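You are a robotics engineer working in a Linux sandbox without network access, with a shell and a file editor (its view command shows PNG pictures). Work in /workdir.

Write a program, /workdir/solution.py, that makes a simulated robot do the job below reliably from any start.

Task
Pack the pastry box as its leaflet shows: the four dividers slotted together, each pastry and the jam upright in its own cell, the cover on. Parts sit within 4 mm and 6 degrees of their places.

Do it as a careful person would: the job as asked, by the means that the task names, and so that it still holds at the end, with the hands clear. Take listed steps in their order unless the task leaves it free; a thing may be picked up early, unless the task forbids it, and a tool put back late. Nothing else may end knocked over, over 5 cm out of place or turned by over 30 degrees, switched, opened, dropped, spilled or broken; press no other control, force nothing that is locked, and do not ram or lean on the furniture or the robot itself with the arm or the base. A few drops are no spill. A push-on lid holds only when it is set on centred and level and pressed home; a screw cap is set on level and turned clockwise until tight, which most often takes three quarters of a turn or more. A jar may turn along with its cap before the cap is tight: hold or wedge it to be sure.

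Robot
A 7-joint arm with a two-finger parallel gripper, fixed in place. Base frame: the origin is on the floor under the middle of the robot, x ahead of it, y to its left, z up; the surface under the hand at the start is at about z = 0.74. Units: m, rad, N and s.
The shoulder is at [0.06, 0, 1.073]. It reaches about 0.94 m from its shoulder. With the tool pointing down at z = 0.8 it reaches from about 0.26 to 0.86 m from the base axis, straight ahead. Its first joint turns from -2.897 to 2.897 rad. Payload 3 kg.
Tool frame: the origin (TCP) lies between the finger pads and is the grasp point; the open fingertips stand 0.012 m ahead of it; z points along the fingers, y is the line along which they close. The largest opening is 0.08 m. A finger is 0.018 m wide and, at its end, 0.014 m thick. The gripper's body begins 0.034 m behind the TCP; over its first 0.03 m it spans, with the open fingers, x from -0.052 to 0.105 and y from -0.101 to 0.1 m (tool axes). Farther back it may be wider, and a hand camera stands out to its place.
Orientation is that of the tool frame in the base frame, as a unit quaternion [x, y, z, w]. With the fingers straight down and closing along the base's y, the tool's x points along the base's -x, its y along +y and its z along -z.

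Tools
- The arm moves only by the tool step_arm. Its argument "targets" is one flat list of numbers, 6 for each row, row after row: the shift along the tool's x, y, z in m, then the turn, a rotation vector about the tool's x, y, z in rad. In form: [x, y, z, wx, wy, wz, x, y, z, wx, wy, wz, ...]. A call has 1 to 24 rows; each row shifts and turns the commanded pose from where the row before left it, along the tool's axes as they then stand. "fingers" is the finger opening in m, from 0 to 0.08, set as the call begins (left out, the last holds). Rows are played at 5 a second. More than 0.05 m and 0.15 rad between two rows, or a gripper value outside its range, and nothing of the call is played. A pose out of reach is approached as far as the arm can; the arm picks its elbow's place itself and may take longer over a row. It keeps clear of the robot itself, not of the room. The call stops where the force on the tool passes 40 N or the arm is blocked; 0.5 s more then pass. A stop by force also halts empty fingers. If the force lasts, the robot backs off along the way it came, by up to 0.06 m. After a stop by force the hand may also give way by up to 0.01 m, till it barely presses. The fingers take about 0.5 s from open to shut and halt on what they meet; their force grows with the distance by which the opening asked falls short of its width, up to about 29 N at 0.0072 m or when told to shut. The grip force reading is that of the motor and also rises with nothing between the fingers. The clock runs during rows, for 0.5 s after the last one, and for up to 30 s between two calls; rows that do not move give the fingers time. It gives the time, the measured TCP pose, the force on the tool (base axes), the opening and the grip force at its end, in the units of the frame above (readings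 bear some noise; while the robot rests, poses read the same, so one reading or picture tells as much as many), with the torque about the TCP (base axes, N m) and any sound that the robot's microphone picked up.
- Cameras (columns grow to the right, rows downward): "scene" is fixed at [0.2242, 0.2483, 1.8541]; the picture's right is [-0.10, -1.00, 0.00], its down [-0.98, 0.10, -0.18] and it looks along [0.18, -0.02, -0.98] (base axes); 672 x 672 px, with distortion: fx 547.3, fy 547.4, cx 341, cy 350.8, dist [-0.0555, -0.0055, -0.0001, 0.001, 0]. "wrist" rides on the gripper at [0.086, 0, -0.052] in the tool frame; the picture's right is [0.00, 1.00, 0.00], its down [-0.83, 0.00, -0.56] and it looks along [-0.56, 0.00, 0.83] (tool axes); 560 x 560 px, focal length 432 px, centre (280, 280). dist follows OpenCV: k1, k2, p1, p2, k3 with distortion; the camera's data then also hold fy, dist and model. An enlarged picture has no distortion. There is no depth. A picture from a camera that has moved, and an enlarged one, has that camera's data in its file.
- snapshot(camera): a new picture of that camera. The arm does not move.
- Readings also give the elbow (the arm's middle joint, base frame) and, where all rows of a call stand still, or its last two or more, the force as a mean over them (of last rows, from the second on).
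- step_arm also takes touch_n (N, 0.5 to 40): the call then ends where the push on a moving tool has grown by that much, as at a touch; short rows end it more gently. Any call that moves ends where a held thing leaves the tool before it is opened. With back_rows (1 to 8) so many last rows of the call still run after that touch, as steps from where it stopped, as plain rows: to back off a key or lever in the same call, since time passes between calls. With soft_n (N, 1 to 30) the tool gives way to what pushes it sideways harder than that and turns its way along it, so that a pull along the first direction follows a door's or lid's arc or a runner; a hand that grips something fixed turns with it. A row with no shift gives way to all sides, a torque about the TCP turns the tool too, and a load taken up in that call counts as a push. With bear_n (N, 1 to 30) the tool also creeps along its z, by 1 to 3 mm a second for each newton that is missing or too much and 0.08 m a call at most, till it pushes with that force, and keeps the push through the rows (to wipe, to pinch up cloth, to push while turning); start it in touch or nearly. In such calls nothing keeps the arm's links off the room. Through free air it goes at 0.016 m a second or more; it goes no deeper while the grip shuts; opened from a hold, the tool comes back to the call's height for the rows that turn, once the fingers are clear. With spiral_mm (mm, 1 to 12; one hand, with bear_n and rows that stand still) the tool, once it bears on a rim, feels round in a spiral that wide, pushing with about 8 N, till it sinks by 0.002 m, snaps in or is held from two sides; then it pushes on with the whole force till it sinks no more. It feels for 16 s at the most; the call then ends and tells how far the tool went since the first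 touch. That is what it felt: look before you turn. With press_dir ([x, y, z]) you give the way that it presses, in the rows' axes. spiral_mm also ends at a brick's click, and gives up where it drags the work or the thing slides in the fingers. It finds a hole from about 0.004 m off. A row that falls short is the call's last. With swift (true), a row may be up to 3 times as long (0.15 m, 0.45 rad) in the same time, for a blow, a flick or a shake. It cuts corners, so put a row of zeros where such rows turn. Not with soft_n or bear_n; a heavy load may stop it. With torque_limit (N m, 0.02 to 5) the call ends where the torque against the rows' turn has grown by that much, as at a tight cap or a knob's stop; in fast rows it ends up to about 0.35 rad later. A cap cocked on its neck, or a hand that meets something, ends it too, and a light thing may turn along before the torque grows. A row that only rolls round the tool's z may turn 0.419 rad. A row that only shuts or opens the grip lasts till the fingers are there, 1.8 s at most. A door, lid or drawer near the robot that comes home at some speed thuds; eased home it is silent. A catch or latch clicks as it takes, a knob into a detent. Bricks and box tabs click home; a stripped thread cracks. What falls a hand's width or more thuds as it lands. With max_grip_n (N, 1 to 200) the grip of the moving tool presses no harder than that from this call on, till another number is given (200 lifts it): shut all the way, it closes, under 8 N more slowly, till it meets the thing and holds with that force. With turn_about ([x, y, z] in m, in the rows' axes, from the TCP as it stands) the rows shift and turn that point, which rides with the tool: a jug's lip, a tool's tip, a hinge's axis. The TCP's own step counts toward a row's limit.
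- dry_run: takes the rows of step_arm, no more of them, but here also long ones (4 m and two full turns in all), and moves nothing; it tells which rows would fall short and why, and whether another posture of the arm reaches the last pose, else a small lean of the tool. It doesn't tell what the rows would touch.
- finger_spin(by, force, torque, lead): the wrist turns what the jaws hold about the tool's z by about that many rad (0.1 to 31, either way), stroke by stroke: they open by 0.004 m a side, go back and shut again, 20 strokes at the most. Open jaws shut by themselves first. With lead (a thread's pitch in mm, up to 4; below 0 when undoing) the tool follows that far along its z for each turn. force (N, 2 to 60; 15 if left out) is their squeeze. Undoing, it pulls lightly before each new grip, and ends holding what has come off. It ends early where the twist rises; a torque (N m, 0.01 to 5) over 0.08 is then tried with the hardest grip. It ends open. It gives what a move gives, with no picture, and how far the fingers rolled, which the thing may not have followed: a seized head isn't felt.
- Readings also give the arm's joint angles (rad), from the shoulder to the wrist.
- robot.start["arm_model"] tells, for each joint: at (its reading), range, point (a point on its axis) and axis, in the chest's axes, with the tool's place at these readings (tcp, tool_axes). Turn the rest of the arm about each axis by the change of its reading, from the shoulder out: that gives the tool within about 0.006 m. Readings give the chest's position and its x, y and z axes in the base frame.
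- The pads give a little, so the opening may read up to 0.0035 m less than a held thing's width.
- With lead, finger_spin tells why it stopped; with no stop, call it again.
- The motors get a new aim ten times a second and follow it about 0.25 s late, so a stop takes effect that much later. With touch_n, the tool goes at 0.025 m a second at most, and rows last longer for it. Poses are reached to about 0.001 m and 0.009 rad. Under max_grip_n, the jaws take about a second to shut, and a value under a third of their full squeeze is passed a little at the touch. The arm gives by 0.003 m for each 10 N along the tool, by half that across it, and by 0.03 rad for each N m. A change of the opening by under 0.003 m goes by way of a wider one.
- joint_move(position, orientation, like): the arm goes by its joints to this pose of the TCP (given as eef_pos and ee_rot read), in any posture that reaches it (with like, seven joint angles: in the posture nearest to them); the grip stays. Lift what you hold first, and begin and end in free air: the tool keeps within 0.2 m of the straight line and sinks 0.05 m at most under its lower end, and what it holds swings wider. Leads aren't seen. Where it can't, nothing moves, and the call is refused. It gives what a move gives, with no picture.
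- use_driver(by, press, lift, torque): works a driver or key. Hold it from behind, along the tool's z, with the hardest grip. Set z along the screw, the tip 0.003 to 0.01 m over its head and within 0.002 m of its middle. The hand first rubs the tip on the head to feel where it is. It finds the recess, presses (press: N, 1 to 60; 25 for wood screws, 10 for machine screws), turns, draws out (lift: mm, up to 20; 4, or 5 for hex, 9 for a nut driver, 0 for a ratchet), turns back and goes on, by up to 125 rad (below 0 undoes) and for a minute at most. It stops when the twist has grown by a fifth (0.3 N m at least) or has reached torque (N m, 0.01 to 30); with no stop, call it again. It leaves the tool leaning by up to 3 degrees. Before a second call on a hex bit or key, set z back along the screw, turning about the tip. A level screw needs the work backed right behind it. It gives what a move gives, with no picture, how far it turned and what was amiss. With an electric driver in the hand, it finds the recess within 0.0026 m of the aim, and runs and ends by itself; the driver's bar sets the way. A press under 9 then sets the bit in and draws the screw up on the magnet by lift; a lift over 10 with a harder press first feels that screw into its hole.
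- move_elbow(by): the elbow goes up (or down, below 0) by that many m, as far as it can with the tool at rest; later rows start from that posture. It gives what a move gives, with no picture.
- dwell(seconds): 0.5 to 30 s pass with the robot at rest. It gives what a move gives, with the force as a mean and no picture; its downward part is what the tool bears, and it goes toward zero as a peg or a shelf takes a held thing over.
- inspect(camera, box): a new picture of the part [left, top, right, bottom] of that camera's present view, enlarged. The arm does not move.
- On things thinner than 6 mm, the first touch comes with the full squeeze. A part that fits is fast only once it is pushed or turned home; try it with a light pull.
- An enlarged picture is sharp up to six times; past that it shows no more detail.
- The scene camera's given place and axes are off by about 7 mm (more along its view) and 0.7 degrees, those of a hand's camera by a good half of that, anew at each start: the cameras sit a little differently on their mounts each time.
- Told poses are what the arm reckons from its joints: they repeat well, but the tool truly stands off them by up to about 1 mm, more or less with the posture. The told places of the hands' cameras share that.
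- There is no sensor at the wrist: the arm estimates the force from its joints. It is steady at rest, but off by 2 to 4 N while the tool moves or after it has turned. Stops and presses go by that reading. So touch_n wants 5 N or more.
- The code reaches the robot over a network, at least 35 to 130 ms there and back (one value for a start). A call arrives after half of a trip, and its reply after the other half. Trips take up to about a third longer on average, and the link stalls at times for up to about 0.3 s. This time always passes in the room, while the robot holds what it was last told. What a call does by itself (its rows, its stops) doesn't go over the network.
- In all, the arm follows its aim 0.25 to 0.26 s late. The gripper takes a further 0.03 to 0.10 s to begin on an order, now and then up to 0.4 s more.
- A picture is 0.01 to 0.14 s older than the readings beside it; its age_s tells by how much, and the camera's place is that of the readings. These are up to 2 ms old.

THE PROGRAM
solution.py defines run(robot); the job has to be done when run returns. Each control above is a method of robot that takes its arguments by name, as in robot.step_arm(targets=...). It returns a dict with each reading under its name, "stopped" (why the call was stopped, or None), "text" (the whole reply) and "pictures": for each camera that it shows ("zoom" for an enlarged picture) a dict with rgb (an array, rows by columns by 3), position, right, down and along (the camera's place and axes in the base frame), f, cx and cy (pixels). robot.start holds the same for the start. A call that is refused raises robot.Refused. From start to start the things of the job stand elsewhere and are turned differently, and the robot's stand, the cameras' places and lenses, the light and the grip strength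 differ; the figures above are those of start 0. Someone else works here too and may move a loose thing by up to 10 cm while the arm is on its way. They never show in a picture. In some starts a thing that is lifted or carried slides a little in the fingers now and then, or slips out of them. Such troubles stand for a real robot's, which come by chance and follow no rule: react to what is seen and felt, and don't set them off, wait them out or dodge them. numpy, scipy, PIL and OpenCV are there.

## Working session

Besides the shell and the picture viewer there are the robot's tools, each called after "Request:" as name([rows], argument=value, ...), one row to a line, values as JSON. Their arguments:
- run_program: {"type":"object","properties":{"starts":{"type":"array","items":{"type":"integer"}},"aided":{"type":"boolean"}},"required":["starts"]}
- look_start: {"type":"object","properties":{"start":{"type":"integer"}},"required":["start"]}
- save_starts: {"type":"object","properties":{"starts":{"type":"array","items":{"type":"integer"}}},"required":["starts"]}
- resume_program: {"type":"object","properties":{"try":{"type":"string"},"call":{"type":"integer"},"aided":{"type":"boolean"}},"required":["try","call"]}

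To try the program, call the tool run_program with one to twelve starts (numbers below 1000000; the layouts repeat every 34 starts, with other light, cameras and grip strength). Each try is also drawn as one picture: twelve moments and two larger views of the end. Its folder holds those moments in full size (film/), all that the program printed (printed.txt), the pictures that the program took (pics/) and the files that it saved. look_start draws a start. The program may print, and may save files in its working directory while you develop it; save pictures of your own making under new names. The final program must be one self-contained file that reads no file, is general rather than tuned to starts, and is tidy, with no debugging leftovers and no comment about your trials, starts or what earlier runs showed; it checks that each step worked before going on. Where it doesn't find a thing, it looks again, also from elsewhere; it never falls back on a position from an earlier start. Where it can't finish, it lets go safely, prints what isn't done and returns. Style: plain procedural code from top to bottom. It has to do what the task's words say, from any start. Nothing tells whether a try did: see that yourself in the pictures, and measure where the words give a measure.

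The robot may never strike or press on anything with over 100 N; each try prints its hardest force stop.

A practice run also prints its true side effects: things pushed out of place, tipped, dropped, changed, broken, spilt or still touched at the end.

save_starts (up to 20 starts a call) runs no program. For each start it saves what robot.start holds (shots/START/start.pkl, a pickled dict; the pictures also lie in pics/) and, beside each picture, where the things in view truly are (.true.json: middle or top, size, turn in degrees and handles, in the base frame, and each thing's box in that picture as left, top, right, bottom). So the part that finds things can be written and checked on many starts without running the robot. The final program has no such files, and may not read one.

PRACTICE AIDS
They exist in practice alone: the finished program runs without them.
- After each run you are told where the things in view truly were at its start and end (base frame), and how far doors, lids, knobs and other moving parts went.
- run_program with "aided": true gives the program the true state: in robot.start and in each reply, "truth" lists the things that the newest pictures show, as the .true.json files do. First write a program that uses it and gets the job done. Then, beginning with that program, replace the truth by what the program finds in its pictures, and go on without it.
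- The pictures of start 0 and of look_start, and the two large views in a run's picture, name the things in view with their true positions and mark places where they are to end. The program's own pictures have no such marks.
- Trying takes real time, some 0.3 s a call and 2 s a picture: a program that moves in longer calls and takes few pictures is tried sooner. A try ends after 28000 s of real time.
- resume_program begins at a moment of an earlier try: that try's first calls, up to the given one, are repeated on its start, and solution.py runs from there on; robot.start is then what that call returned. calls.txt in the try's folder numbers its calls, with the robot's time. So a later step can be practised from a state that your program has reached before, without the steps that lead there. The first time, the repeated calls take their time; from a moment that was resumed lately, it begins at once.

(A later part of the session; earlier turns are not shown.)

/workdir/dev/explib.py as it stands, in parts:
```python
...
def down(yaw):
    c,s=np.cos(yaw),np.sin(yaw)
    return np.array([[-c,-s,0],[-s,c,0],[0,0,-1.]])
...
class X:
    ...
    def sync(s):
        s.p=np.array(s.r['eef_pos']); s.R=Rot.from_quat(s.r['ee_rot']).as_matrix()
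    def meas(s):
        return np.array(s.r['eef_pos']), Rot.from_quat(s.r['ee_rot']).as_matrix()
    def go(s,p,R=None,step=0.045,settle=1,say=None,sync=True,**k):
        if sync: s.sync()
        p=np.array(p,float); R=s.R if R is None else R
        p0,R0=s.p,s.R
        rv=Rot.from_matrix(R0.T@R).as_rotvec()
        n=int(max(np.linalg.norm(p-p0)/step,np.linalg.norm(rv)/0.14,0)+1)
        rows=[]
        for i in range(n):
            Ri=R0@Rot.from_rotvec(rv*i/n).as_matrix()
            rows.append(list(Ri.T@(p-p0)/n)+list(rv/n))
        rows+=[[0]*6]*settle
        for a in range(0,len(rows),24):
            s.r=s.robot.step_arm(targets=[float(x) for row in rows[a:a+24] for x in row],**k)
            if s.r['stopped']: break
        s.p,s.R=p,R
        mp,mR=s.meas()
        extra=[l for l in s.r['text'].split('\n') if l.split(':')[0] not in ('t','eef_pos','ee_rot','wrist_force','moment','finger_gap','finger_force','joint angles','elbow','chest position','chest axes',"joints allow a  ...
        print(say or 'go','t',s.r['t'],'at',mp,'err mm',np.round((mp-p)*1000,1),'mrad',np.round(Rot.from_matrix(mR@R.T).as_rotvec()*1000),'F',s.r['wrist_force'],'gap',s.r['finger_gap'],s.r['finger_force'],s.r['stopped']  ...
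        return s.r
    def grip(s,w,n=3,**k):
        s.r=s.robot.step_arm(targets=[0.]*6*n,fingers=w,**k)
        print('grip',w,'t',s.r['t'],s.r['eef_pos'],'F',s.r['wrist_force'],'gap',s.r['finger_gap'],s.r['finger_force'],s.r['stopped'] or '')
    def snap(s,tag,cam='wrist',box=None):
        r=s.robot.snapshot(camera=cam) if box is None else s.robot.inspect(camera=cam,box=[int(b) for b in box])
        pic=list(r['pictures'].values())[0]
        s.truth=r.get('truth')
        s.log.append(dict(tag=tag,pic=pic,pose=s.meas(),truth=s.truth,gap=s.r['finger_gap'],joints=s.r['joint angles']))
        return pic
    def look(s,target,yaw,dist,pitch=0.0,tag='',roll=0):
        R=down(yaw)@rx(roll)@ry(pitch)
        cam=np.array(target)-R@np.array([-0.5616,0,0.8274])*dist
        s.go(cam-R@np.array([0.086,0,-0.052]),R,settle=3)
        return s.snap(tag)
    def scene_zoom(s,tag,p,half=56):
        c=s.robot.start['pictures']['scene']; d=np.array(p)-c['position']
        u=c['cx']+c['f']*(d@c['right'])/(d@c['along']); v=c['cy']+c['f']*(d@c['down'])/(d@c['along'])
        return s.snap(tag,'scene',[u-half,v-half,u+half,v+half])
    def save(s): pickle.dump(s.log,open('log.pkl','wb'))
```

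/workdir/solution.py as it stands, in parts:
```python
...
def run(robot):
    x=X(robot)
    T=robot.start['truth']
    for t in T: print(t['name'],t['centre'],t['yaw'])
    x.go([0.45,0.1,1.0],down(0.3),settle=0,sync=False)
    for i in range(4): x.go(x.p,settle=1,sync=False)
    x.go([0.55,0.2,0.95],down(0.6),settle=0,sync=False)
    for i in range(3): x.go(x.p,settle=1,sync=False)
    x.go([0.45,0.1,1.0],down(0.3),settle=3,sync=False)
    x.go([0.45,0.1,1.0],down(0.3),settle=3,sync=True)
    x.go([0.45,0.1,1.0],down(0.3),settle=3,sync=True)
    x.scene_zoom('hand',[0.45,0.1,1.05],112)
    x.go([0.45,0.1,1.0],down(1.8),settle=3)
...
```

View /workdir/view/a.png

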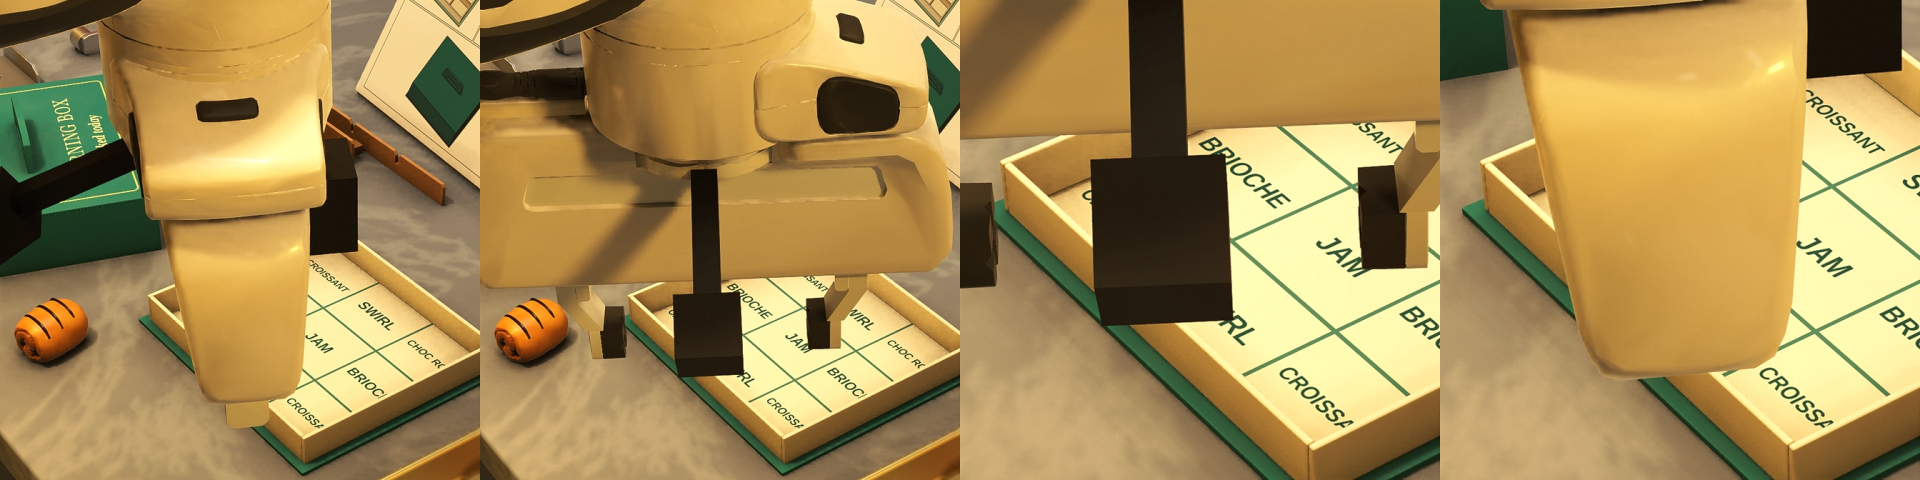

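View /workdir/view/b.png

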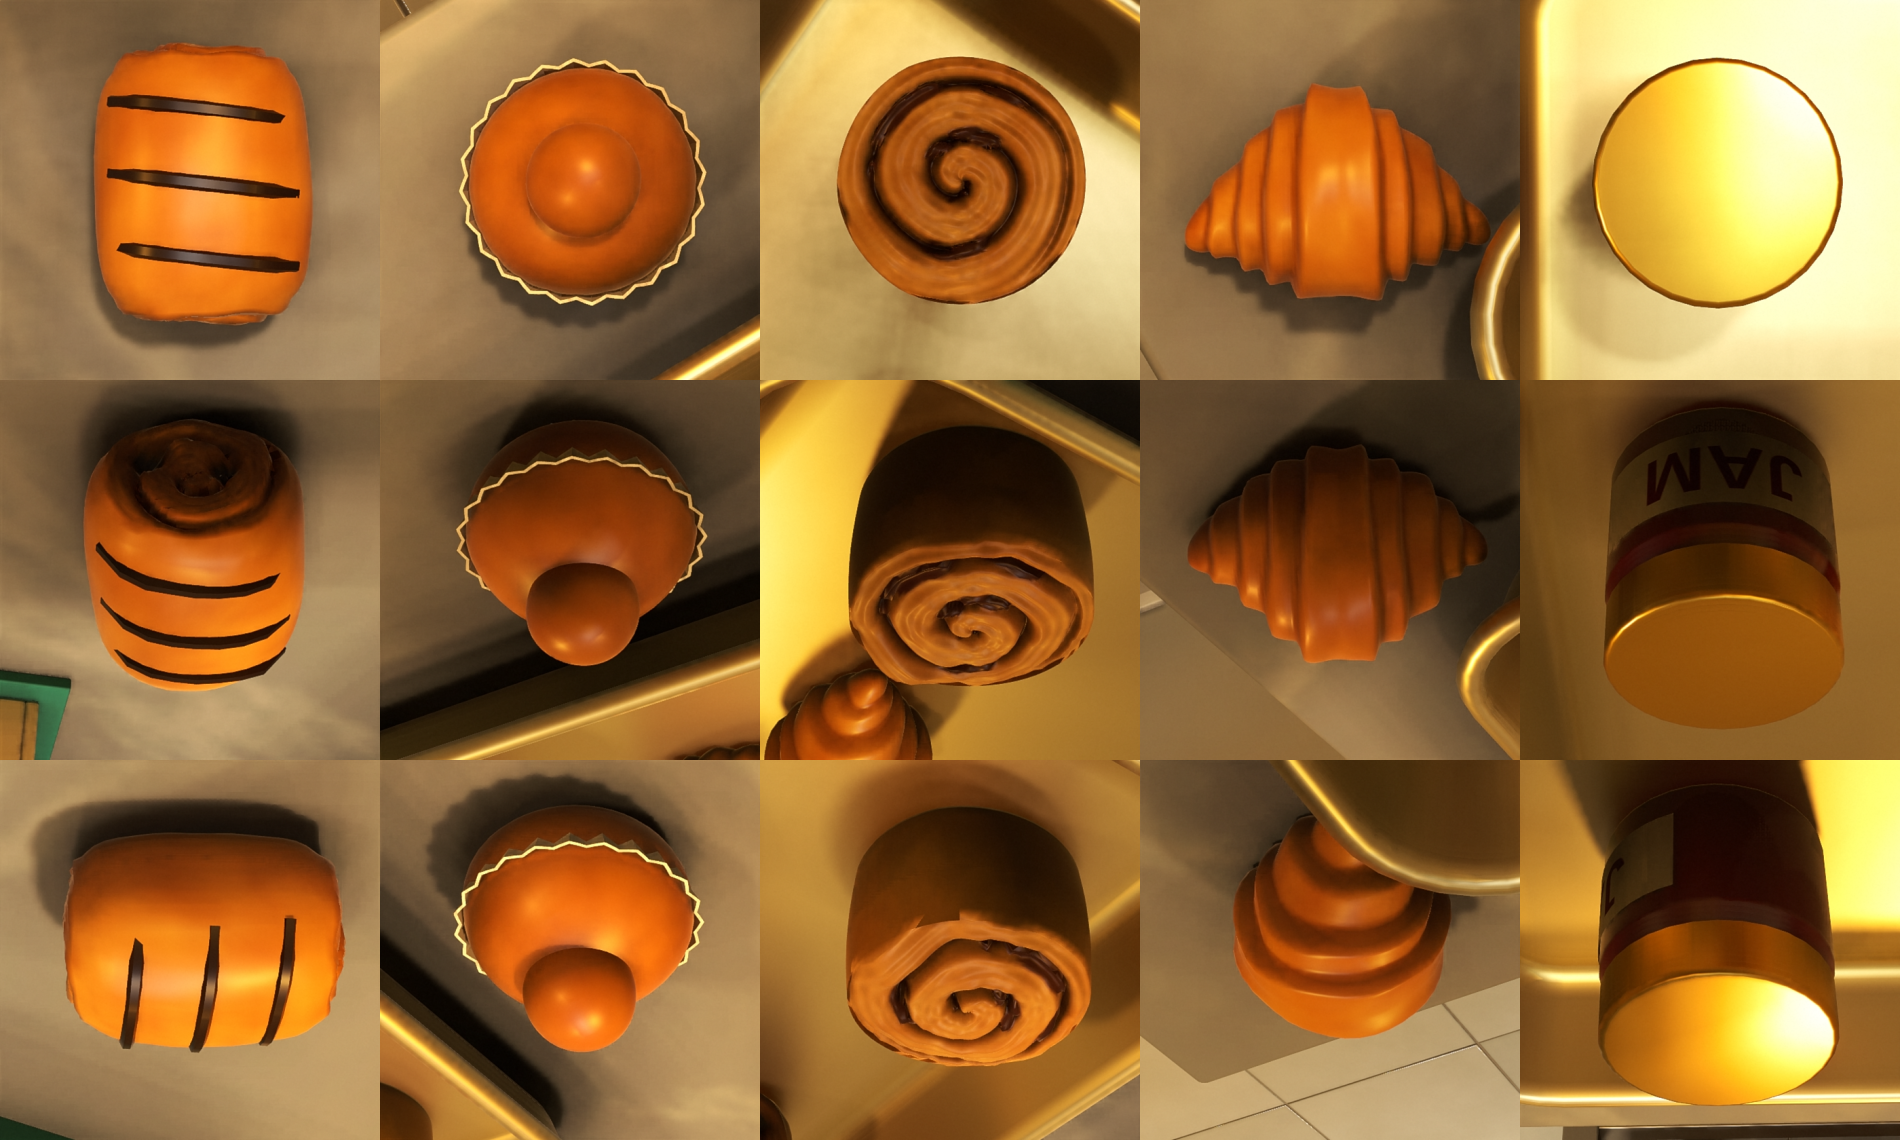

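```bash
cd /workdir
cat > dev/e3.py <<'EOF'
def wrap(a,per=2*np.pi): return (a+per/2)%per-per/2
def run(robot):
    x=X(robot)
    _go=x.go
    x.go=lambda *a,**k:_go(*a,**{'sync':bool(x.r['stopped']),**k})
    T=robot.start['truth']
    box=[t for t in T if t['name']=='pastry box'][0]
    c=np.array(box['centre']); by=np.radians(box['yaw'])
    ex=np.array([np.cos(by),np.sin(by),0]); ey=np.array([-np.sin(by),np.cos(by),0])
    a=np.radians(45)
    x.go([0.35,0.35,1.08],down(a))
    x.look([0.61,0.60,0.89],a,0.42,-0.3,'leaf')
    for b in ([30,290,160,420],[360,220,490,350],[260,210,390,340],[260,300,390,430],[150,300,280,430]):
        x.snap('leafzoom',box=b)
    for yaw,pitch,d in ((0,0,.28),(0,.5,.28),(1.5,.0,.28),(1.5,.5,.25),(3,.3,.28),(3,.6,.22),(1.5,.3,.4),(0,.3,.4),(-1.3,0,.3),(-1.3,.5,.25)):
        x.look(c,a+yaw,d,pitch,'cal')
    x.save()
    def near(y,ref): return ref+wrap(y-ref,np.pi)
    def move(p,yaw,ztip,w,q,yaw2,ztip2,tag,force=None,wopen=None):
        p=np.array([p[0],p[1],ztip+0.012]); q=np.array([q[0],q[1],ztip2+0.012])
        x.go([x.p[0],x.p[1],0.87])
        x.go([p[0],p[1],0.87],down(yaw),fingers=w)
        x.go(p,step=0.02,say='down '+tag)
        x.grip(0.0,5,max_grip_n=force or 200)
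        x.go([p[0],p[1],0.87],step=0.02,say='lift')
        x.snap('held '+tag)
        if 'divider' in tag: x.scene_zoom('side '+tag,[p[0],p[1],0.86],60)
        x.go([q[0],q[1],0.87],down(yaw2))
        x.go(q+[0,0,0.03],step=0.03)
        x.snap('over '+tag)
        x.go(q,step=0.004,touch_n=6,say='place')
        x.snap('in '+tag)
        x.grip(wopen or w,3)
        x.go([q[0],q[1],0.87],step=0.02)
        x.snap('after '+tag)
        for t in x.truth:
            d=np.array(t['centre'])-c
            if t['name']==tag and abs(d@ex)<.1 and abs(d@ey)<.09: print('   TRUE',tag,round(d@ex*1000),round(d@ey*1000),t['foot_top_z'],round(np.degrees(wrap(np.radians(t['yaw'])-by))),t['tilt'])
        x.save()
    L=[t for t in T if t['name']=='long divider']; S=[t for t in T if t['name']=='short divider']
    for t,s in zip(L,(1,-1)):
        move(t['centre'],near(np.radians(t['yaw']),2.3),0.747,0.014,c+s*0.0265*ey,near(by,2.3),0.7465,t['name'])
    for t,s in zip(S,(1,-1)):
        move(t['centre'],near(np.radians(t['yaw']),2.3),0.748,0.014,c+s*0.0315*ex,near(by+np.pi/2,0.8),0.7475,t['name'])
    P=[t for t in T if t['name'].startswith('mini')]
    for name,i,j in (('croissant',-1,1),('swirl',0,1),('chocolate',1,1),('brioche',-1,0),('jam',0,0),('brioche',1,0),('chocolate',-1,-1),('swirl',0,-1),('croissant',1,-1)):
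        t=[t for t in P if name in t['name']][0]; P.remove(t)
        yaw=near(np.radians(t['yaw']),0.8) if name in('croissant','chocolate') else 0.5
        h=0.0225 if name not in ('jam','brioche') else 0.024 if name=='jam' else 0.018
        move(t['centre'],yaw,t['foot_top_z'][0]+h,0.06,c+i*0.063*ex+j*0.053*ey,near(by,2.0),0.7425+h,t['name'],15,0.046)
    t=[t for t in T if t['name']=='box cover'][0]
    move(t['centre'],near(np.radians(t['yaw']),0.8),0.799,0.04,c,near(by,2.0),0.801,t['name'])
EOF
cat dev/explib.py dev/e3.py > solution.py
```

```text
(no output)
```

Request:
run_program(starts=[9], aided=true)

```text
start 9: the program ran to its end; ended at 339 s after 228 calls; force stops 1, the hardest at 40 N; side effects: none; picture: runs/006_start9/film.png
truly, at the start (base frame, m): pastry box middle [0.428, 0.357, 0.752], turned -42.0 degrees; long divider middle [0.293, 0.576, 0.752], turned -45.0 degrees; short divider middle [0.336, 0.619, 0.752], turned -45.0 degrees; long divider middle [0.315, 0.598, 0.752], turned -45.0 degrees; short divider middle [0.357, 0.64, 0.752], turned -45.0 degrees; mini chocolate roll middle [0.56, -0.046, 0.755], turned -146.0 degrees; mini cinnamon swirl middle [0.347, 0.228, 0.755], turned 177.0 degrees; mini croissant middle [0.702, 0.011, 0.756], turned -143.0 degrees; mini brioche middle [0.626, 0.352, 0.759], turned 21.0 degrees; mini jam pot middle [0.623, 0.252, 0.762], turned 91.0 degrees; mini brioche middle [0.395, 0.171, 0.759], turned -77.0 degrees; mini croissant middle [0.76, 0.271, 0.756], turned 6.0 degrees; mini cinnamon swirl middle [0.617, 0.14, 0.756], turned 5.0 degrees; mini chocolate roll middle [0.541, 0.101, 0.757], turned -159.0 degrees; box cover middle [0.21, 0.47, 0.779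], turned 31.0 degrees
truly, at the end (base frame, m): pastry box middle [0.428, 0.357, 0.752], turned -42.0 degrees; long divider middle [0.445, 0.377, 0.753], turned -42.0 degrees; short divider middle [0.451, 0.336, 0.753], turned -132.0 degrees; long divider middle [0.41, 0.338, 0.753], turned -42.0 degrees; short divider middle [0.357, 0.64, 0.752], turned -45.0 degrees; mini chocolate roll middle [0.56, -0.046, 0.755], turned -146.0 degrees; mini cinnamon swirl middle [0.347, 0.228, 0.755], turned 177.0 degrees; mini croissant middle [0.702, 0.011, 0.756], turned -143.0 degrees; mini brioche middle [0.626, 0.352, 0.759], turned 21.0 degrees; mini jam pot middle [0.623, 0.252, 0.762], turned 91.0 degrees; mini brioche middle [0.395, 0.171, 0.759], turned -77.0 degrees; mini croissant middle [0.76, 0.271, 0.756], turned 6.0 degrees; mini cinnamon swirl middle [0.617, 0.14, 0.756], turned 5.0 degrees; mini chocolate roll middle [0.541, 0.101, 0.757], turned -159.0 degrees; box cover middle [0.204, 0.466, 0.779], turned 32.0 degrees; leaflet middle [0.594, 0.594, 0.873], turned -48.0 degrees
0 N
down mini croissant t 302.5 at [0.7602 0.2748 0.8048] err mm [ 0.2  3.8 30.3] mrad [-2. -2.  9.] F [-2.4, -3.8, -0.9] gap 0.0602 0.0  stops so far: 1, the hardest at 40 N
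grip 0.0 t 306.6 [0.7602, 0.2748, 0.805] F [-2.1, -4.1, -0.4] gap 0.0 27.0 
lift t 308.4 at [0.7607 0.275  0.9006] err mm [ 0.7  4.  30.6] mrad [-2. -2.  9.] F [-3.2, -4.0, -1.0] gap 0.0 26.7  stops so far: 1, the hardest at 40 N
go t 312.6 at [0.4398 0.2775 0.9009] err mm [ 0.4  2.  30.9] mrad [ 6. -2.  5.] F [0.2, -0.3, -0.4] gap 0.0 26.9  stops so far: 1, the hardest at 40 N
go t 314.0 at [0.44   0.2777 0.8378] err mm [ 0.6  2.2 30.8] mrad [3. 1. 5.] F [-1.4, 0.0, -0.5] gap 0.0 26.7  stops so far: 1, the hardest at 40 N
place t 316.4 at [0.44   0.277  0.8077] err mm [ 0.6  1.5 30.7] mrad [3. 1. 5.] F [1.2, -0.6, 1.0] gap 0.0 26.9  stops so far: 1, the hardest at 40 N
grip 0.046 t 317.9 [0.4399, 0.2771, 0.8077] F [1.8, -0.5, 0.8] gap 0.0462 0.1 
go t 319.6 at [0.4397 0.2775 0.9006] err mm [ 0.3  2.  30.6] mrad [3. 1. 5.] F [1.7, -0.4, -0.6] gap 0.0462 0.1  stops so far: 1, the hardest at 40 N
go t 320.7 at [0.4398 0.2775 0.9006] err mm [ 0.4  2.  30.6] mrad [3. 1. 5.] F [1.9, -0.6, -0.4] gap 0.0462 0.1  mean force: [1.82, -0.56, -0.59] stops so far: 1, the hardest at 40 N
go t 324.3 at [0.2094 0.4709 0.9005] err mm [-0.6  0.9 30.5] mrad [-2. -1.  8.] F [0.0, -2.4, -0.9] gap 0.0398 0.0  stops so far: 1, the hardest at 40 N
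down box cover t 325.7 at [0.209  0.4705 0.8415] err mm [-1.   0.5 30.5] mrad [-1.  2.  8.] F [-0.3, -2.9, -0.3] gap 0.0398 0.2  stops so far: 1, the hardest at 40 N
grip 0.0 t 327.4 [0.2091, 0.4705, 0.8415] F [-0.2, -3.3, -0.1] gap 0.0 26.3 
lift t 328.8 at [0.2093 0.4703 0.9007] err mm [-0.7  0.3 30.7] mrad [-1.  2.  8.] F [-0.6, -2.8, -1.0] gap 0.0 26.6  stops so far: 1, the hardest at 40 N
go t 332.5 at [0.4283 0.3588 0.901 ] err mm [ 0.3  1.8 31. ] mrad [-1.  3.  5.] F [1.1, -0.3, 0.6] gap 0.0 26.8  stops so far: 1, the hardest at 40 N
go t 333.5 at [0.4279 0.3587 0.8731] err mm [-0.1  1.7 30.1] mrad [-1.  3.  5.] F [1.3, 0.2, 0.3] gap 0.0 26.6  stops so far: 1, the hardest at 40 N
place t 335.9 at [0.4278 0.3585 0.843 ] err mm [-0.2  1.5 30. ] mrad [-1.  3.  5.] F [0.2, -0.6, -0.4] gap 0.0 26.8  stops so far: 1, the hardest at 40 N
grip 0.04 t 337.4 [0.4278, 0.3585, 0.843] F [0.1, -0.6, -0.7] gap 0.0401 0.0 
go t 338.7 at [0.428  0.3587 0.9   ] err mm [ 0.   1.7 30. ] mrad [-1.  3.  5.] F [0.4, -0.3, -0.3] gap 0.0401 0.1  stops so far: 1, the hardest at 40 N
```

```bash
cd /workdir; grep -v '^go' runs/006_start9/printed.txt | head -32 | cut -c1-260; grep -n 'stop' runs/006_start9/printed.txt | head -4 | cut -c1-400; python3 -c "
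import pickle, numpy as np, cv2
L=pickle.load(open('runs/006_start9/log.pkl','rb'))
print([l['tag'] for l in L][:40])
Z=[l['pic']['rgb'][::-1,::-1] for l in L if l['tag'].startswith('leaf')]
cv2.imwrite('view/a.png',np.vstack([np.hstack(Z[:3]),np.hstack(Z[3:6])])[:,:,::-1])
Z=[cv2.resize(l['pic']['rgb'],(400,400),interpolation=cv2.INTER_AREA) for l in L if 'divider' in l['tag']]
cv2.imwrite('view/b.png',np.vstack([np.hstack(Z[:5]),np.hstack(Z[10:15])])[:,:,::-1])
"
```

```text
down long divider t 40.8 at [0.2925 0.5761 0.7596] err mm [-0.5  0.1  0.6] mrad [ 6. -2. -0.] F [2.0, 2.7, 0.4] gap 0.0136 0.1 
grip 0.0 t 42.6 [0.2925, 0.5762, 0.7596] F [2.2, 2.9, 0.3] gap 0.0024 33.8 
lift t 44.5 at [0.2924 0.5756 0.8711] err mm [-0.6 -0.4  1.1] mrad [ 6. -2. -0.] F [1.6, 3.5, -0.5] gap 0.0024 33.8 
place t 50.5 at [0.4452 0.3779 0.7604] err mm [-0.5  1.2  1.9] mrad [1. 2. 1.] F [-0.1, -0.5, -0.1] gap 0.0024 34.1 stopped in row 9: the force on the tool changed by as much as was asked; the commanded pose now lies on the row's line, as far along as the tool
grip 0.014 t 51.9 [0.4452, 0.3779, 0.7604] F [0.5, -0.5, -0.9] gap 0.0143 0.0 
   TRUE long divider 0 27 [0.743, 0.763] 0 0
down long divider t 58.9 at [0.3147 0.5989 0.7611] err mm [-0.3  0.9  2.1] mrad [-2.  1.  4.] F [0.1, -1.1, -0.6] gap 0.0143 0.1 
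grip 0.0 t 60.6 [0.3142, 0.5987, 0.7611] F [-1.7, -2.3, -0.9] gap 0.0024 34.0 
lift t 62.6 at [0.3146 0.599  0.8724] err mm [-0.4  1.   2.4] mrad [-2.  1.  4.] F [-0.2, -1.4, -0.8] gap 0.0024 33.8 
place t 68.8 at [0.4101 0.3386 0.762 ] err mm [-0.2  1.3  3.5] mrad [1. 2. 1.] F [-0.9, 1.0, 0.0] gap 0.0024 34.1 stopped in row 9: the force on the tool changed by as much as was asked; the commanded pose now lies on the row's line, as far along as the tool g
grip 0.014 t 70.3 [0.4101, 0.3386, 0.762] F [-0.8, 1.1, -0.3] gap 0.0143 0.0 
   TRUE long divider 0 27 [0.743, 0.763] 0 0
   TRUE long divider 0 -25 [0.743, 0.763] 0 0
down short divider t 77.5 at [0.3357 0.6203 0.7634] err mm [-0.3  1.3  3.4] mrad [-2.  1.  6.] F [0.6, 0.5, 0.7] gap 0.0143 0.1 
grip 0.0 t 79.2 [0.3354, 0.6203, 0.7635] F [-0.3, -0.2, 0.7] gap 0.002 33.8 
lift t 81.2 at [0.3353 0.6205 0.8737] err mm [-0.7  1.5  3.7] mrad [0. 0. 6.] F [0.6, 0.6, -1.5] gap 0.002 33.8 
place t 88.3 at [0.4513 0.3373 0.7641] err mm [-0.1  1.4  4.6] mrad [0. 0. 7.] F [0.0, -0.2, -0.7] gap 0.002 34.0 stopped in row 9: the force on the tool changed by as much as was asked; the commanded pose now lies on the row's line, as far along as the tool g
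grip 0.014 t 89.7 [0.4513, 0.3373, 0.7641] F [0.5, -0.3, -1.4] gap 0.0139 0.0 
   TRUE short divider 31 0 [0.743, 0.763] -90 180
down short divider t 97.4 at [0.3561 0.6407 0.7951] err mm [-0.9  0.7 35.1] mrad [3. 3. 6.] F [0.6, 1.0, -2.2] gap 0.0139 0.0 stopped in row 6: the force on the tool passed its limit at 40 N (the readings are from after the stop); the commanded pose is now the
grip 0.0 t 99.2 [0.3561, 0.6406, 0.7951] F [1.2, 1.8, -2.3] gap 0.0 25.8 
lift t 101.2 at [0.3566 0.641  0.9051] err mm [-0.4  1.  35.1] mrad [3. 3. 6.] F [0.9, 0.9, -2.1] gap 0.0 25.5  stops so far: 1, the hardest at 40 N
place t 108.1 at [0.4048 0.3792 0.7936] err mm [ 0.2  1.1 34.1] mrad [2. 1. 7.] F [0.2, -0.6, 1.9] gap 0.0 25.7  stops so far: 1, the hardest at 40 N
grip 0.014 t 109.5 [0.4049, 0.3791, 0.7937] F [0.0, -0.5, 1.7] gap 0.0139 0.0 
   TRUE short divider 31 0 [0.743, 0.763] -90 180
down mini croissant t 117.4 at [0.7045 0.0133 0.8079] err mm [ 2.5  2.3 33.4] mrad [ 3. -1.  6.] F [0.7, -0.5, 2.0] gap 0.0595 0.0  stops so far: 1, the hardest at 40 N
grip 0.0 t 121.6 [0.7044, 0.0143, 0.8086] F [-0.2, -0.5, 2.6] gap 0.0 0.0 
lift t 123.4 at [0.704  0.0141 0.9037] err mm [ 2.   3.1 33.7] mrad [ 4. -1.  6.] F [-0.6, -1.7, 0.7] gap 0.0 0.1  stops so far: 1, the hardest at 40 N
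place t 130.6 at [0.4167 0.4399 0.8106] err mm [ 0.1  1.4 33.6] mrad [0. 0. 3.] F [-2.1, 0.8, -0.2] gap 0.0 0.0  stops so far: 1, the hardest at 40 N
grip 0.046 t 132.0 [0.4167, 0.44, 0.8107] F [-1.9, 0.7, -0.2] gap 0.0456 0.1 
down mini cinnamon swirl t 140.2 at [0.3488 0.2294 0.8085] err mm [ 1.8  1.4 34. ] mrad [ 2. -1.  5.] F [-3.1, -2.1, -0.4] gap 0.0595 0.0  stops so far: 1, the hardest at 40 N
grip 0.0 t 144.3 [0.348, 0.2295, 0.8085] F [-2.3, -2.1, -1.6] gap 0.0 1.0 
20:place t 50.5 at [0.4452 0.3779 0.7604] err mm [-0.5  1.2  1.9] mrad [1. 2. 1.] F [-0.1, -0.5, -0.1] gap 0.0024 34.1 stopped in row 9: the force on the tool changed by as much as was asked; the commanded pose now lies on the row's line, as far along as the tool got stopped in row 9: the force on the tool changed by as much as was asked; the commanded pose now lies on the row's line, as far along
31:place t 68.8 at [0.4101 0.3386 0.762 ] err mm [-0.2  1.3  3.5] mrad [1. 2. 1.] F [-0.9, 1.0, 0.0] gap 0.0024 34.1 stopped in row 9: the force on the tool changed by as much as was asked; the commanded pose now lies on the row's line, as far along as the tool got stopped in row 9: the force on the tool changed by as much as was asked; the commanded pose now lies on the row's line, as far along a
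43:place t 88.3 at [0.4513 0.3373 0.7641] err mm [-0.1  1.4  4.6] mrad [0. 0. 7.] F [0.0, -0.2, -0.7] gap 0.002 34.0 stopped in row 9: the force on the tool changed by as much as was asked; the commanded pose now lies on the row's line, as far along as the tool got stopped in row 9: the force on the tool changed by as much as was asked; the commanded pose now lies on the row's line, as far along a
49:down short divider t 97.4 at [0.3561 0.6407 0.7951] err mm [-0.9  0.7 35.1] mrad [3. 3. 6.] F [0.6, 1.0, -2.2] gap 0.0139 0.0 stopped in row 6: the force on the tool passed its limit at 40 N (the readings are from after the stop); the commanded pose is now the measured one stops so far: 1, the hardest at 40 N stopped in row 6: the force on the tool passed its limit at 40 N (the readings are fro
['leaf', 'leafzoom', 'leafzoom', 'leafzoom', 'leafzoom', 'leafzoom', 'cal', 'cal', 'cal', 'cal', 'cal', 'cal', 'cal', 'cal', 'cal', 'cal', 'held long divider', 'side long divider', 'over long divider', 'in long divider', 'after long divider', 'held long divider', 'side long divider', 'over long divider', 'in long divider', 'after long divider', 'held short divider', 'side short divider', 'over short divider', 'in short divider', 'after short divider', 'held short divider', 'side short divider', 'over short divider', 'in short divider', 'after short divider', 'held mini croissant', 'over mini croissant', 'in mini croissant', 'after mini croissant']
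```

View /workdir/view/a.png

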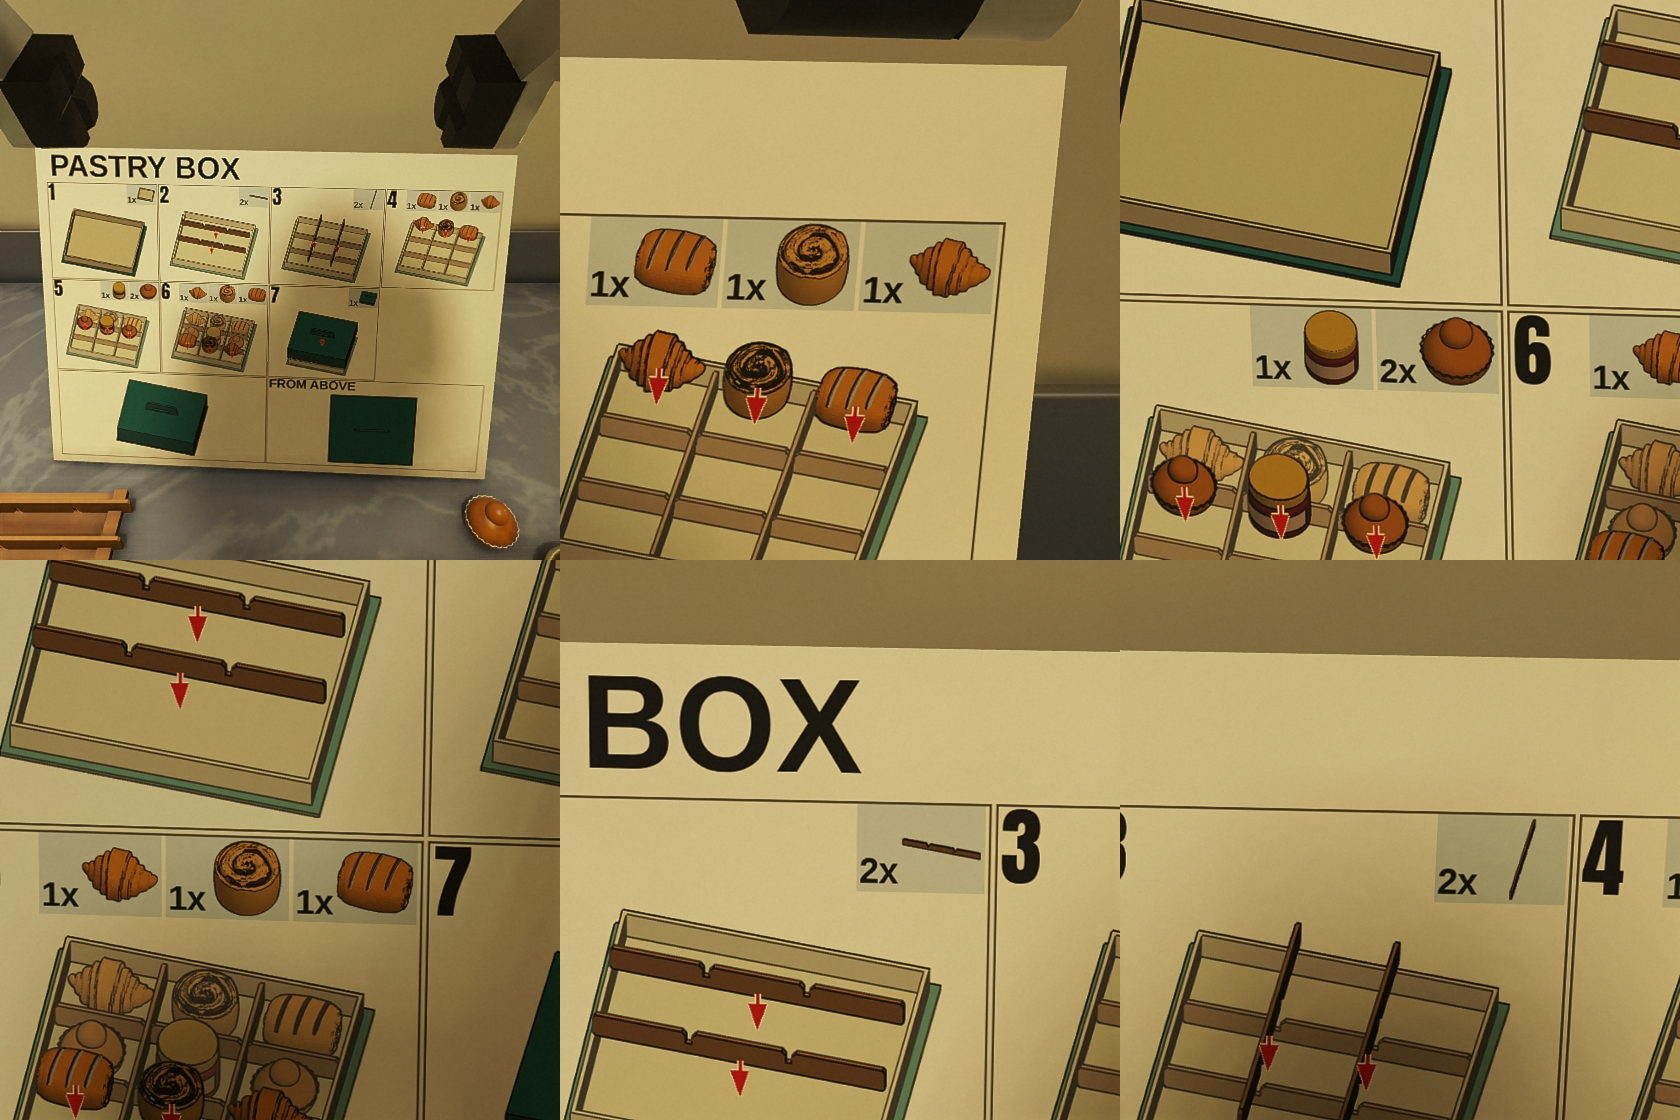

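View /workdir/view/b.png

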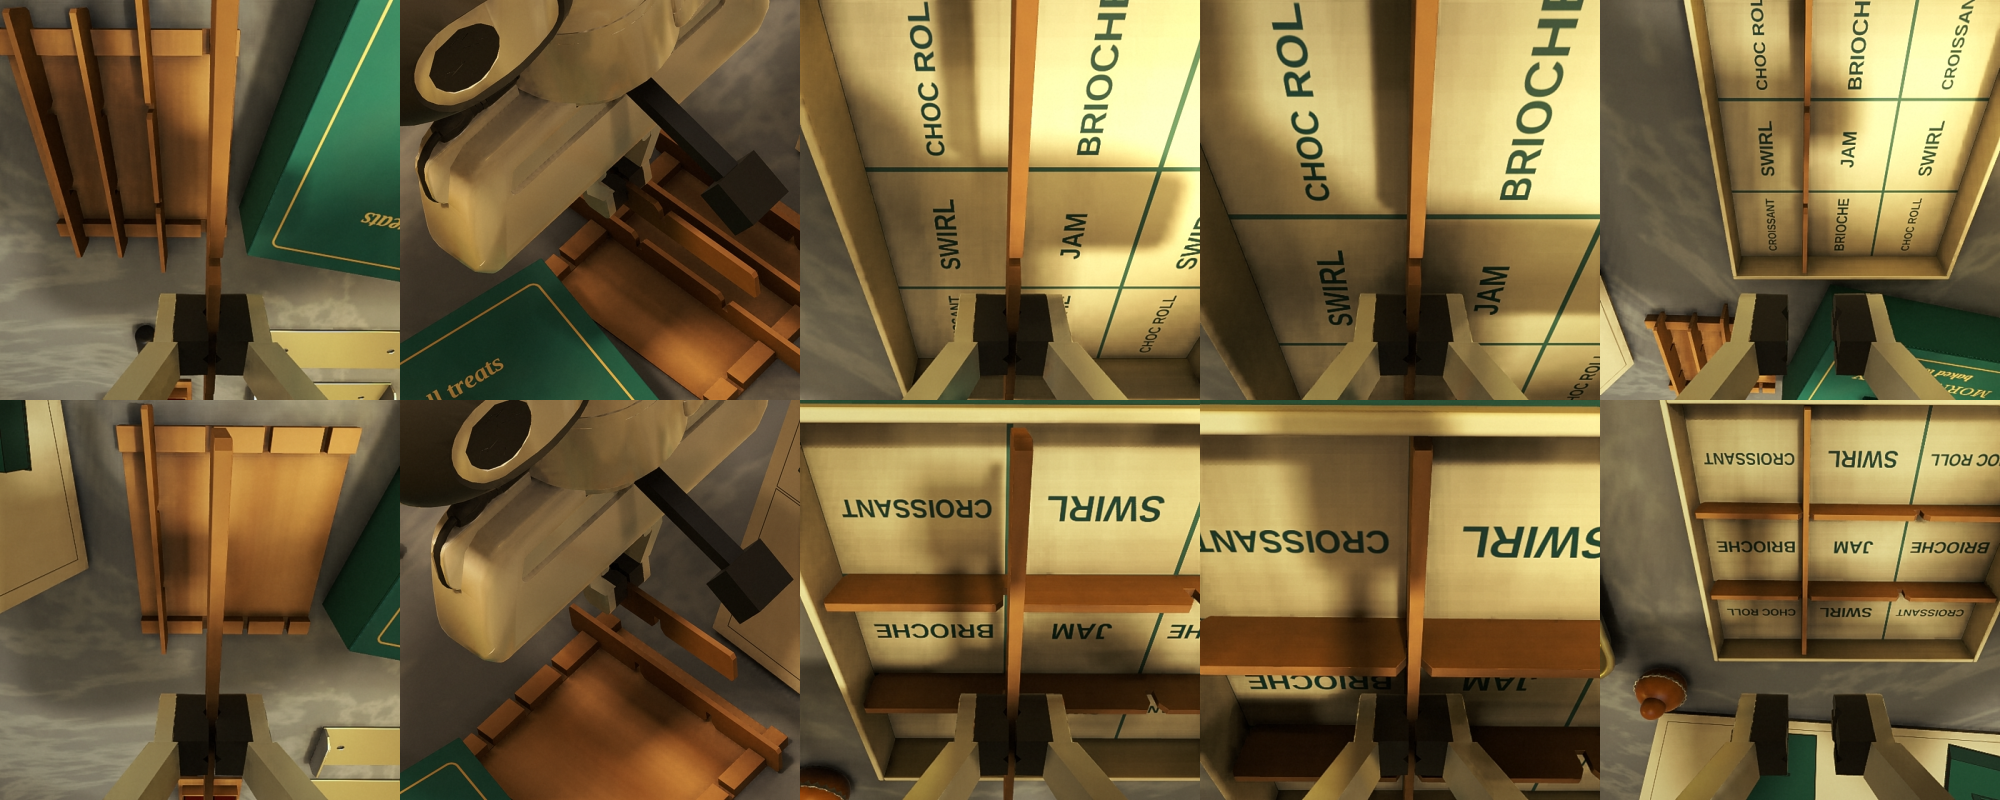

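```bash
cd /workdir
python3 - <<'EOF'
s=open('dev/explib.py').read()
s=s.replace("        s.p,s.R=p,R\n        mp,mR=s.meas()\n","        s.p,s.R=p,R\n        mp,mR=s.meas()\n        if s.r['stopped']:\n            if 'measured one' in s.r['stopped']: s.sync()\n            else:\n                d=(p-p0)/np.linalg.norm(p-p0); s.p=p0+d*((mp-p0)@d)\n")
s=s.replace("sync=True","sync=False").replace("s.r['stopped'] or '',*extra)","(s.r['stopped'] or '')[:60],*[e[:70] for e in extra if not e.startswith(('stop','mean'))])")
open('dev/explib.py','w').write(s)
s=open('dev/e3.py').read()
a=s.index("    _go=x.go"); b=s.index("    T=robot.start")
s=s[:a]+s[b:]
a=s.index("    x.look([0.61"); b=s.index("    def near")
s=s[:a]+s[b:]
a=s.index("    for t,s in zip(S"); b=s.index("    P=[t")
s=s[:a]+"""    for t,s,o in zip(S,(1,-1),(0,-0.053)):
        move(np.array(t['centre'])+o*np.array([.7071,-.7071,0]),near(np.radians(t['yaw']),2.3),0.748,0.014,c+s*0.0315*ex-o*ey,near(by+np.pi/2,0.8),0.7475,t['name'])
"""+s[b:]
s=s.replace("0.7425+h","0.743+h")
open('dev/e4.py','w').write(s)
EOF
cat dev/explib.py dev/e4.py > solution.py
```

```text
(no output)
```

Request:
run_program(starts=[9], aided=true)

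```text
start 9: the program ran to its end; ended at 306 s after 201 calls; force stops 1, the hardest at 40 N; side effects: none; picture: runs/007_start9/film.png
truly, at the start (base frame, m): pastry box middle [0.428, 0.357, 0.752], turned -42.0 degrees; long divider middle [0.293, 0.576, 0.752], turned -45.0 degrees; short divider middle [0.336, 0.619, 0.752], turned -45.0 degrees; long divider middle [0.315, 0.598, 0.752], turned -45.0 degrees; short divider middle [0.357, 0.64, 0.752], turned -45.0 degrees; mini chocolate roll middle [0.56, -0.046, 0.755], turned -146.0 degrees; mini cinnamon swirl middle [0.347, 0.228, 0.755], turned 177.0 degrees; mini croissant middle [0.702, 0.011, 0.756], turned -143.0 degrees; mini brioche middle [0.626, 0.352, 0.759], turned 21.0 degrees; mini jam pot middle [0.623, 0.252, 0.762], turned 91.0 degrees; mini brioche middle [0.395, 0.171, 0.759], turned -77.0 degrees; mini croissant middle [0.76, 0.271, 0.756], turned 6.0 degrees; mini cinnamon swirl middle [0.617, 0.14, 0.756], turned 5.0 degrees; mini chocolate roll middle [0.541, 0.101, 0.757], turned -159.0 degrees; box cover middle [0.21, 0.47, 0.779], turned 31.0 degrees
truly, at the end (base frame, m): pastry box middle [0.435, 0.364, 0.752], turned -40.0 degrees; short divider middle [0.41, 0.384, 0.753], turned -129.0 degrees; mini chocolate roll middle [0.56, -0.045, 0.755], turned -146.0 degrees; mini cinnamon swirl middle [0.346, 0.23, 0.755], turned 177.0 degrees; mini croissant middle [0.702, 0.012, 0.756], turned -144.0 degrees; mini brioche middle [0.328, 0.182, 0.759], turned -87.0 degrees; mini croissant middle [0.76, 0.267, 0.756], turned 4.0 degrees; mini cinnamon swirl middle [0.623, 0.132, 0.756], turned 5.0 degrees; mini chocolate roll middle [0.544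, 0.1, 0.757], turned -159.0 degrees; box cover middle [0.445, 0.341, 0.802], turned 138.0 degrees; leaflet middle [0.593, 0.593, 0.873], turned -48.0 degrees; pastry pan middle [0.624, 0.13, 0.753], turned -45.0 degrees
75, 0.3207, 0.7855] F [0.0, 0.4, 0.4] gap 0.0462 0.0 
go t 263.8 at [0.3973 0.3205 0.8777] err mm [4.8 2.9 7.7] mrad [  1.   2. -14.] F [0.2, 0.8, 0.2] gap 0.0462 0.1 
go t 264.9 at [0.3974 0.3206 0.8776] err mm [4.9 3.  7.6] mrad [  1.   2. -14.] F [0.2, 0.6, 0.0] gap 0.0462 0.1 
go t 269.0 at [0.7644 0.2691 0.8775] err mm [ 4.4 -1.9  7.5] mrad [ -6.  -0. -13.] F [-2.2, -3.6, -0.4] gap 0.0602 0.1 
down mini croissant t 270.8 at [0.7644 0.269  0.7816] err mm [ 4.4 -2.   7.1] mrad [ -6.  -0. -11.] F [-2.4, -2.6, -0.2] gap 0.0602 0.1 
grip 0.0 t 274.9 [0.7642, 0.2694, 0.7842] F [-2.2, -4.2, 5.3] gap 0.0003 0.0 
lift t 276.7 at [0.764  0.2694 0.8771] err mm [ 4.  -1.6  7.1] mrad [ -4.   4. -11.] F [-2.4, -3.0, -0.6] gap 0.0003 0.1 
go t 280.9 at [0.4437 0.2776 0.8786] err mm [4.3 2.1 8.6] mrad [ 4. -1. -8.] F [0.0, 1.6, -0.2] gap 0.0003 0.2 
go t 282.3 at [0.4432 0.2779 0.8154] err mm [3.8 2.4 7.9] mrad [  1.   2. -10.] F [0.0, 0.2, 0.6] gap 0.0003 0.0 
place t 284.8 at [0.444  0.2774 0.7857] err mm [4.6 1.9 8.2] mrad [  1.   2. -12.] F [-0.5, 0.5, -0.3] gap 0.0003 0.1 
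grip 0.046 t 286.4 [0.444, 0.2774, 0.7853] F [-0.7, 0.7, -1.5] gap 0.0459 0.0 
go t 288.2 at [0.4441 0.2778 0.8776] err mm [4.7 2.3 7.6] mrad [  1.   2. -10.] F [-0.3, -0.6, -1.5] gap 0.0459 0.0 
go t 289.2 at [0.4441 0.2778 0.8775] err mm [4.7 2.3 7.5] mrad [  1.   2. -12.] F [-0.2, -0.7, -1.3] gap 0.0459 0.0 
go t 292.8 at [0.2166 0.4754 0.8775] err mm [6.6 5.4 7.5] mrad [  1.  -2. -15.] F [-1.3, -2.1, -0.5] gap 0.0398 0.0 
down box cover t 294.2 at [0.2168 0.4748 0.8184] err mm [6.8 4.8 7.4] mrad [  1.  -2. -13.] F [-1.9, -3.1, -0.4] gap 0.0398 0.1 
grip 0.0 t 295.9 [0.2168, 0.4748, 0.8187] F [-1.6, -1.8, -1.5] gap 0.0041 34.0 
lift t 297.3 at [0.2167 0.4753 0.878 ] err mm [6.7 5.3 8. ] mrad [  1.  -2. -13.] F [-1.6, -1.7, -1.3] gap 0.0041 34.0 
go t 301.0 at [0.4327 0.3597 0.8781] err mm [4.7 2.7 8.1] mrad [ -2.   1. -10.] F [0.0, 0.4, -1.3] gap 0.0041 34.2 
go t 302.0 at [0.4332 0.3598 0.8507] err mm [5.2 2.8 7.7] mrad [ -1.   3. -12.] F [0.4, 0.4, -1.0] gap 0.0041 34.4 
place t 303.5 at [0.4332 0.3601 0.8434] err mm [ 5.2  3.1 30.4] mrad [ -1.   3. -12.] F [-1.5, 0.2, 0.9] gap 0.0041 33.9 stopped in row 4: the force on the tool changed by as much a
grip 0.04 t 304.9 [0.4332, 0.3601, 0.8434] F [-1.2, 0.4, 0.4] gap 0.0401 0.0 
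go t 306.1 at [0.4332 0.3588 0.8695] err mm [ 5.2  1.8 -0.5] mrad [ -1.   3. -12.] F [-1.3, -0.3, 0.3] gap 0.0401 0.1 
   TRUE box cover 23 -1 [0.74, 0.863] -180 10
```

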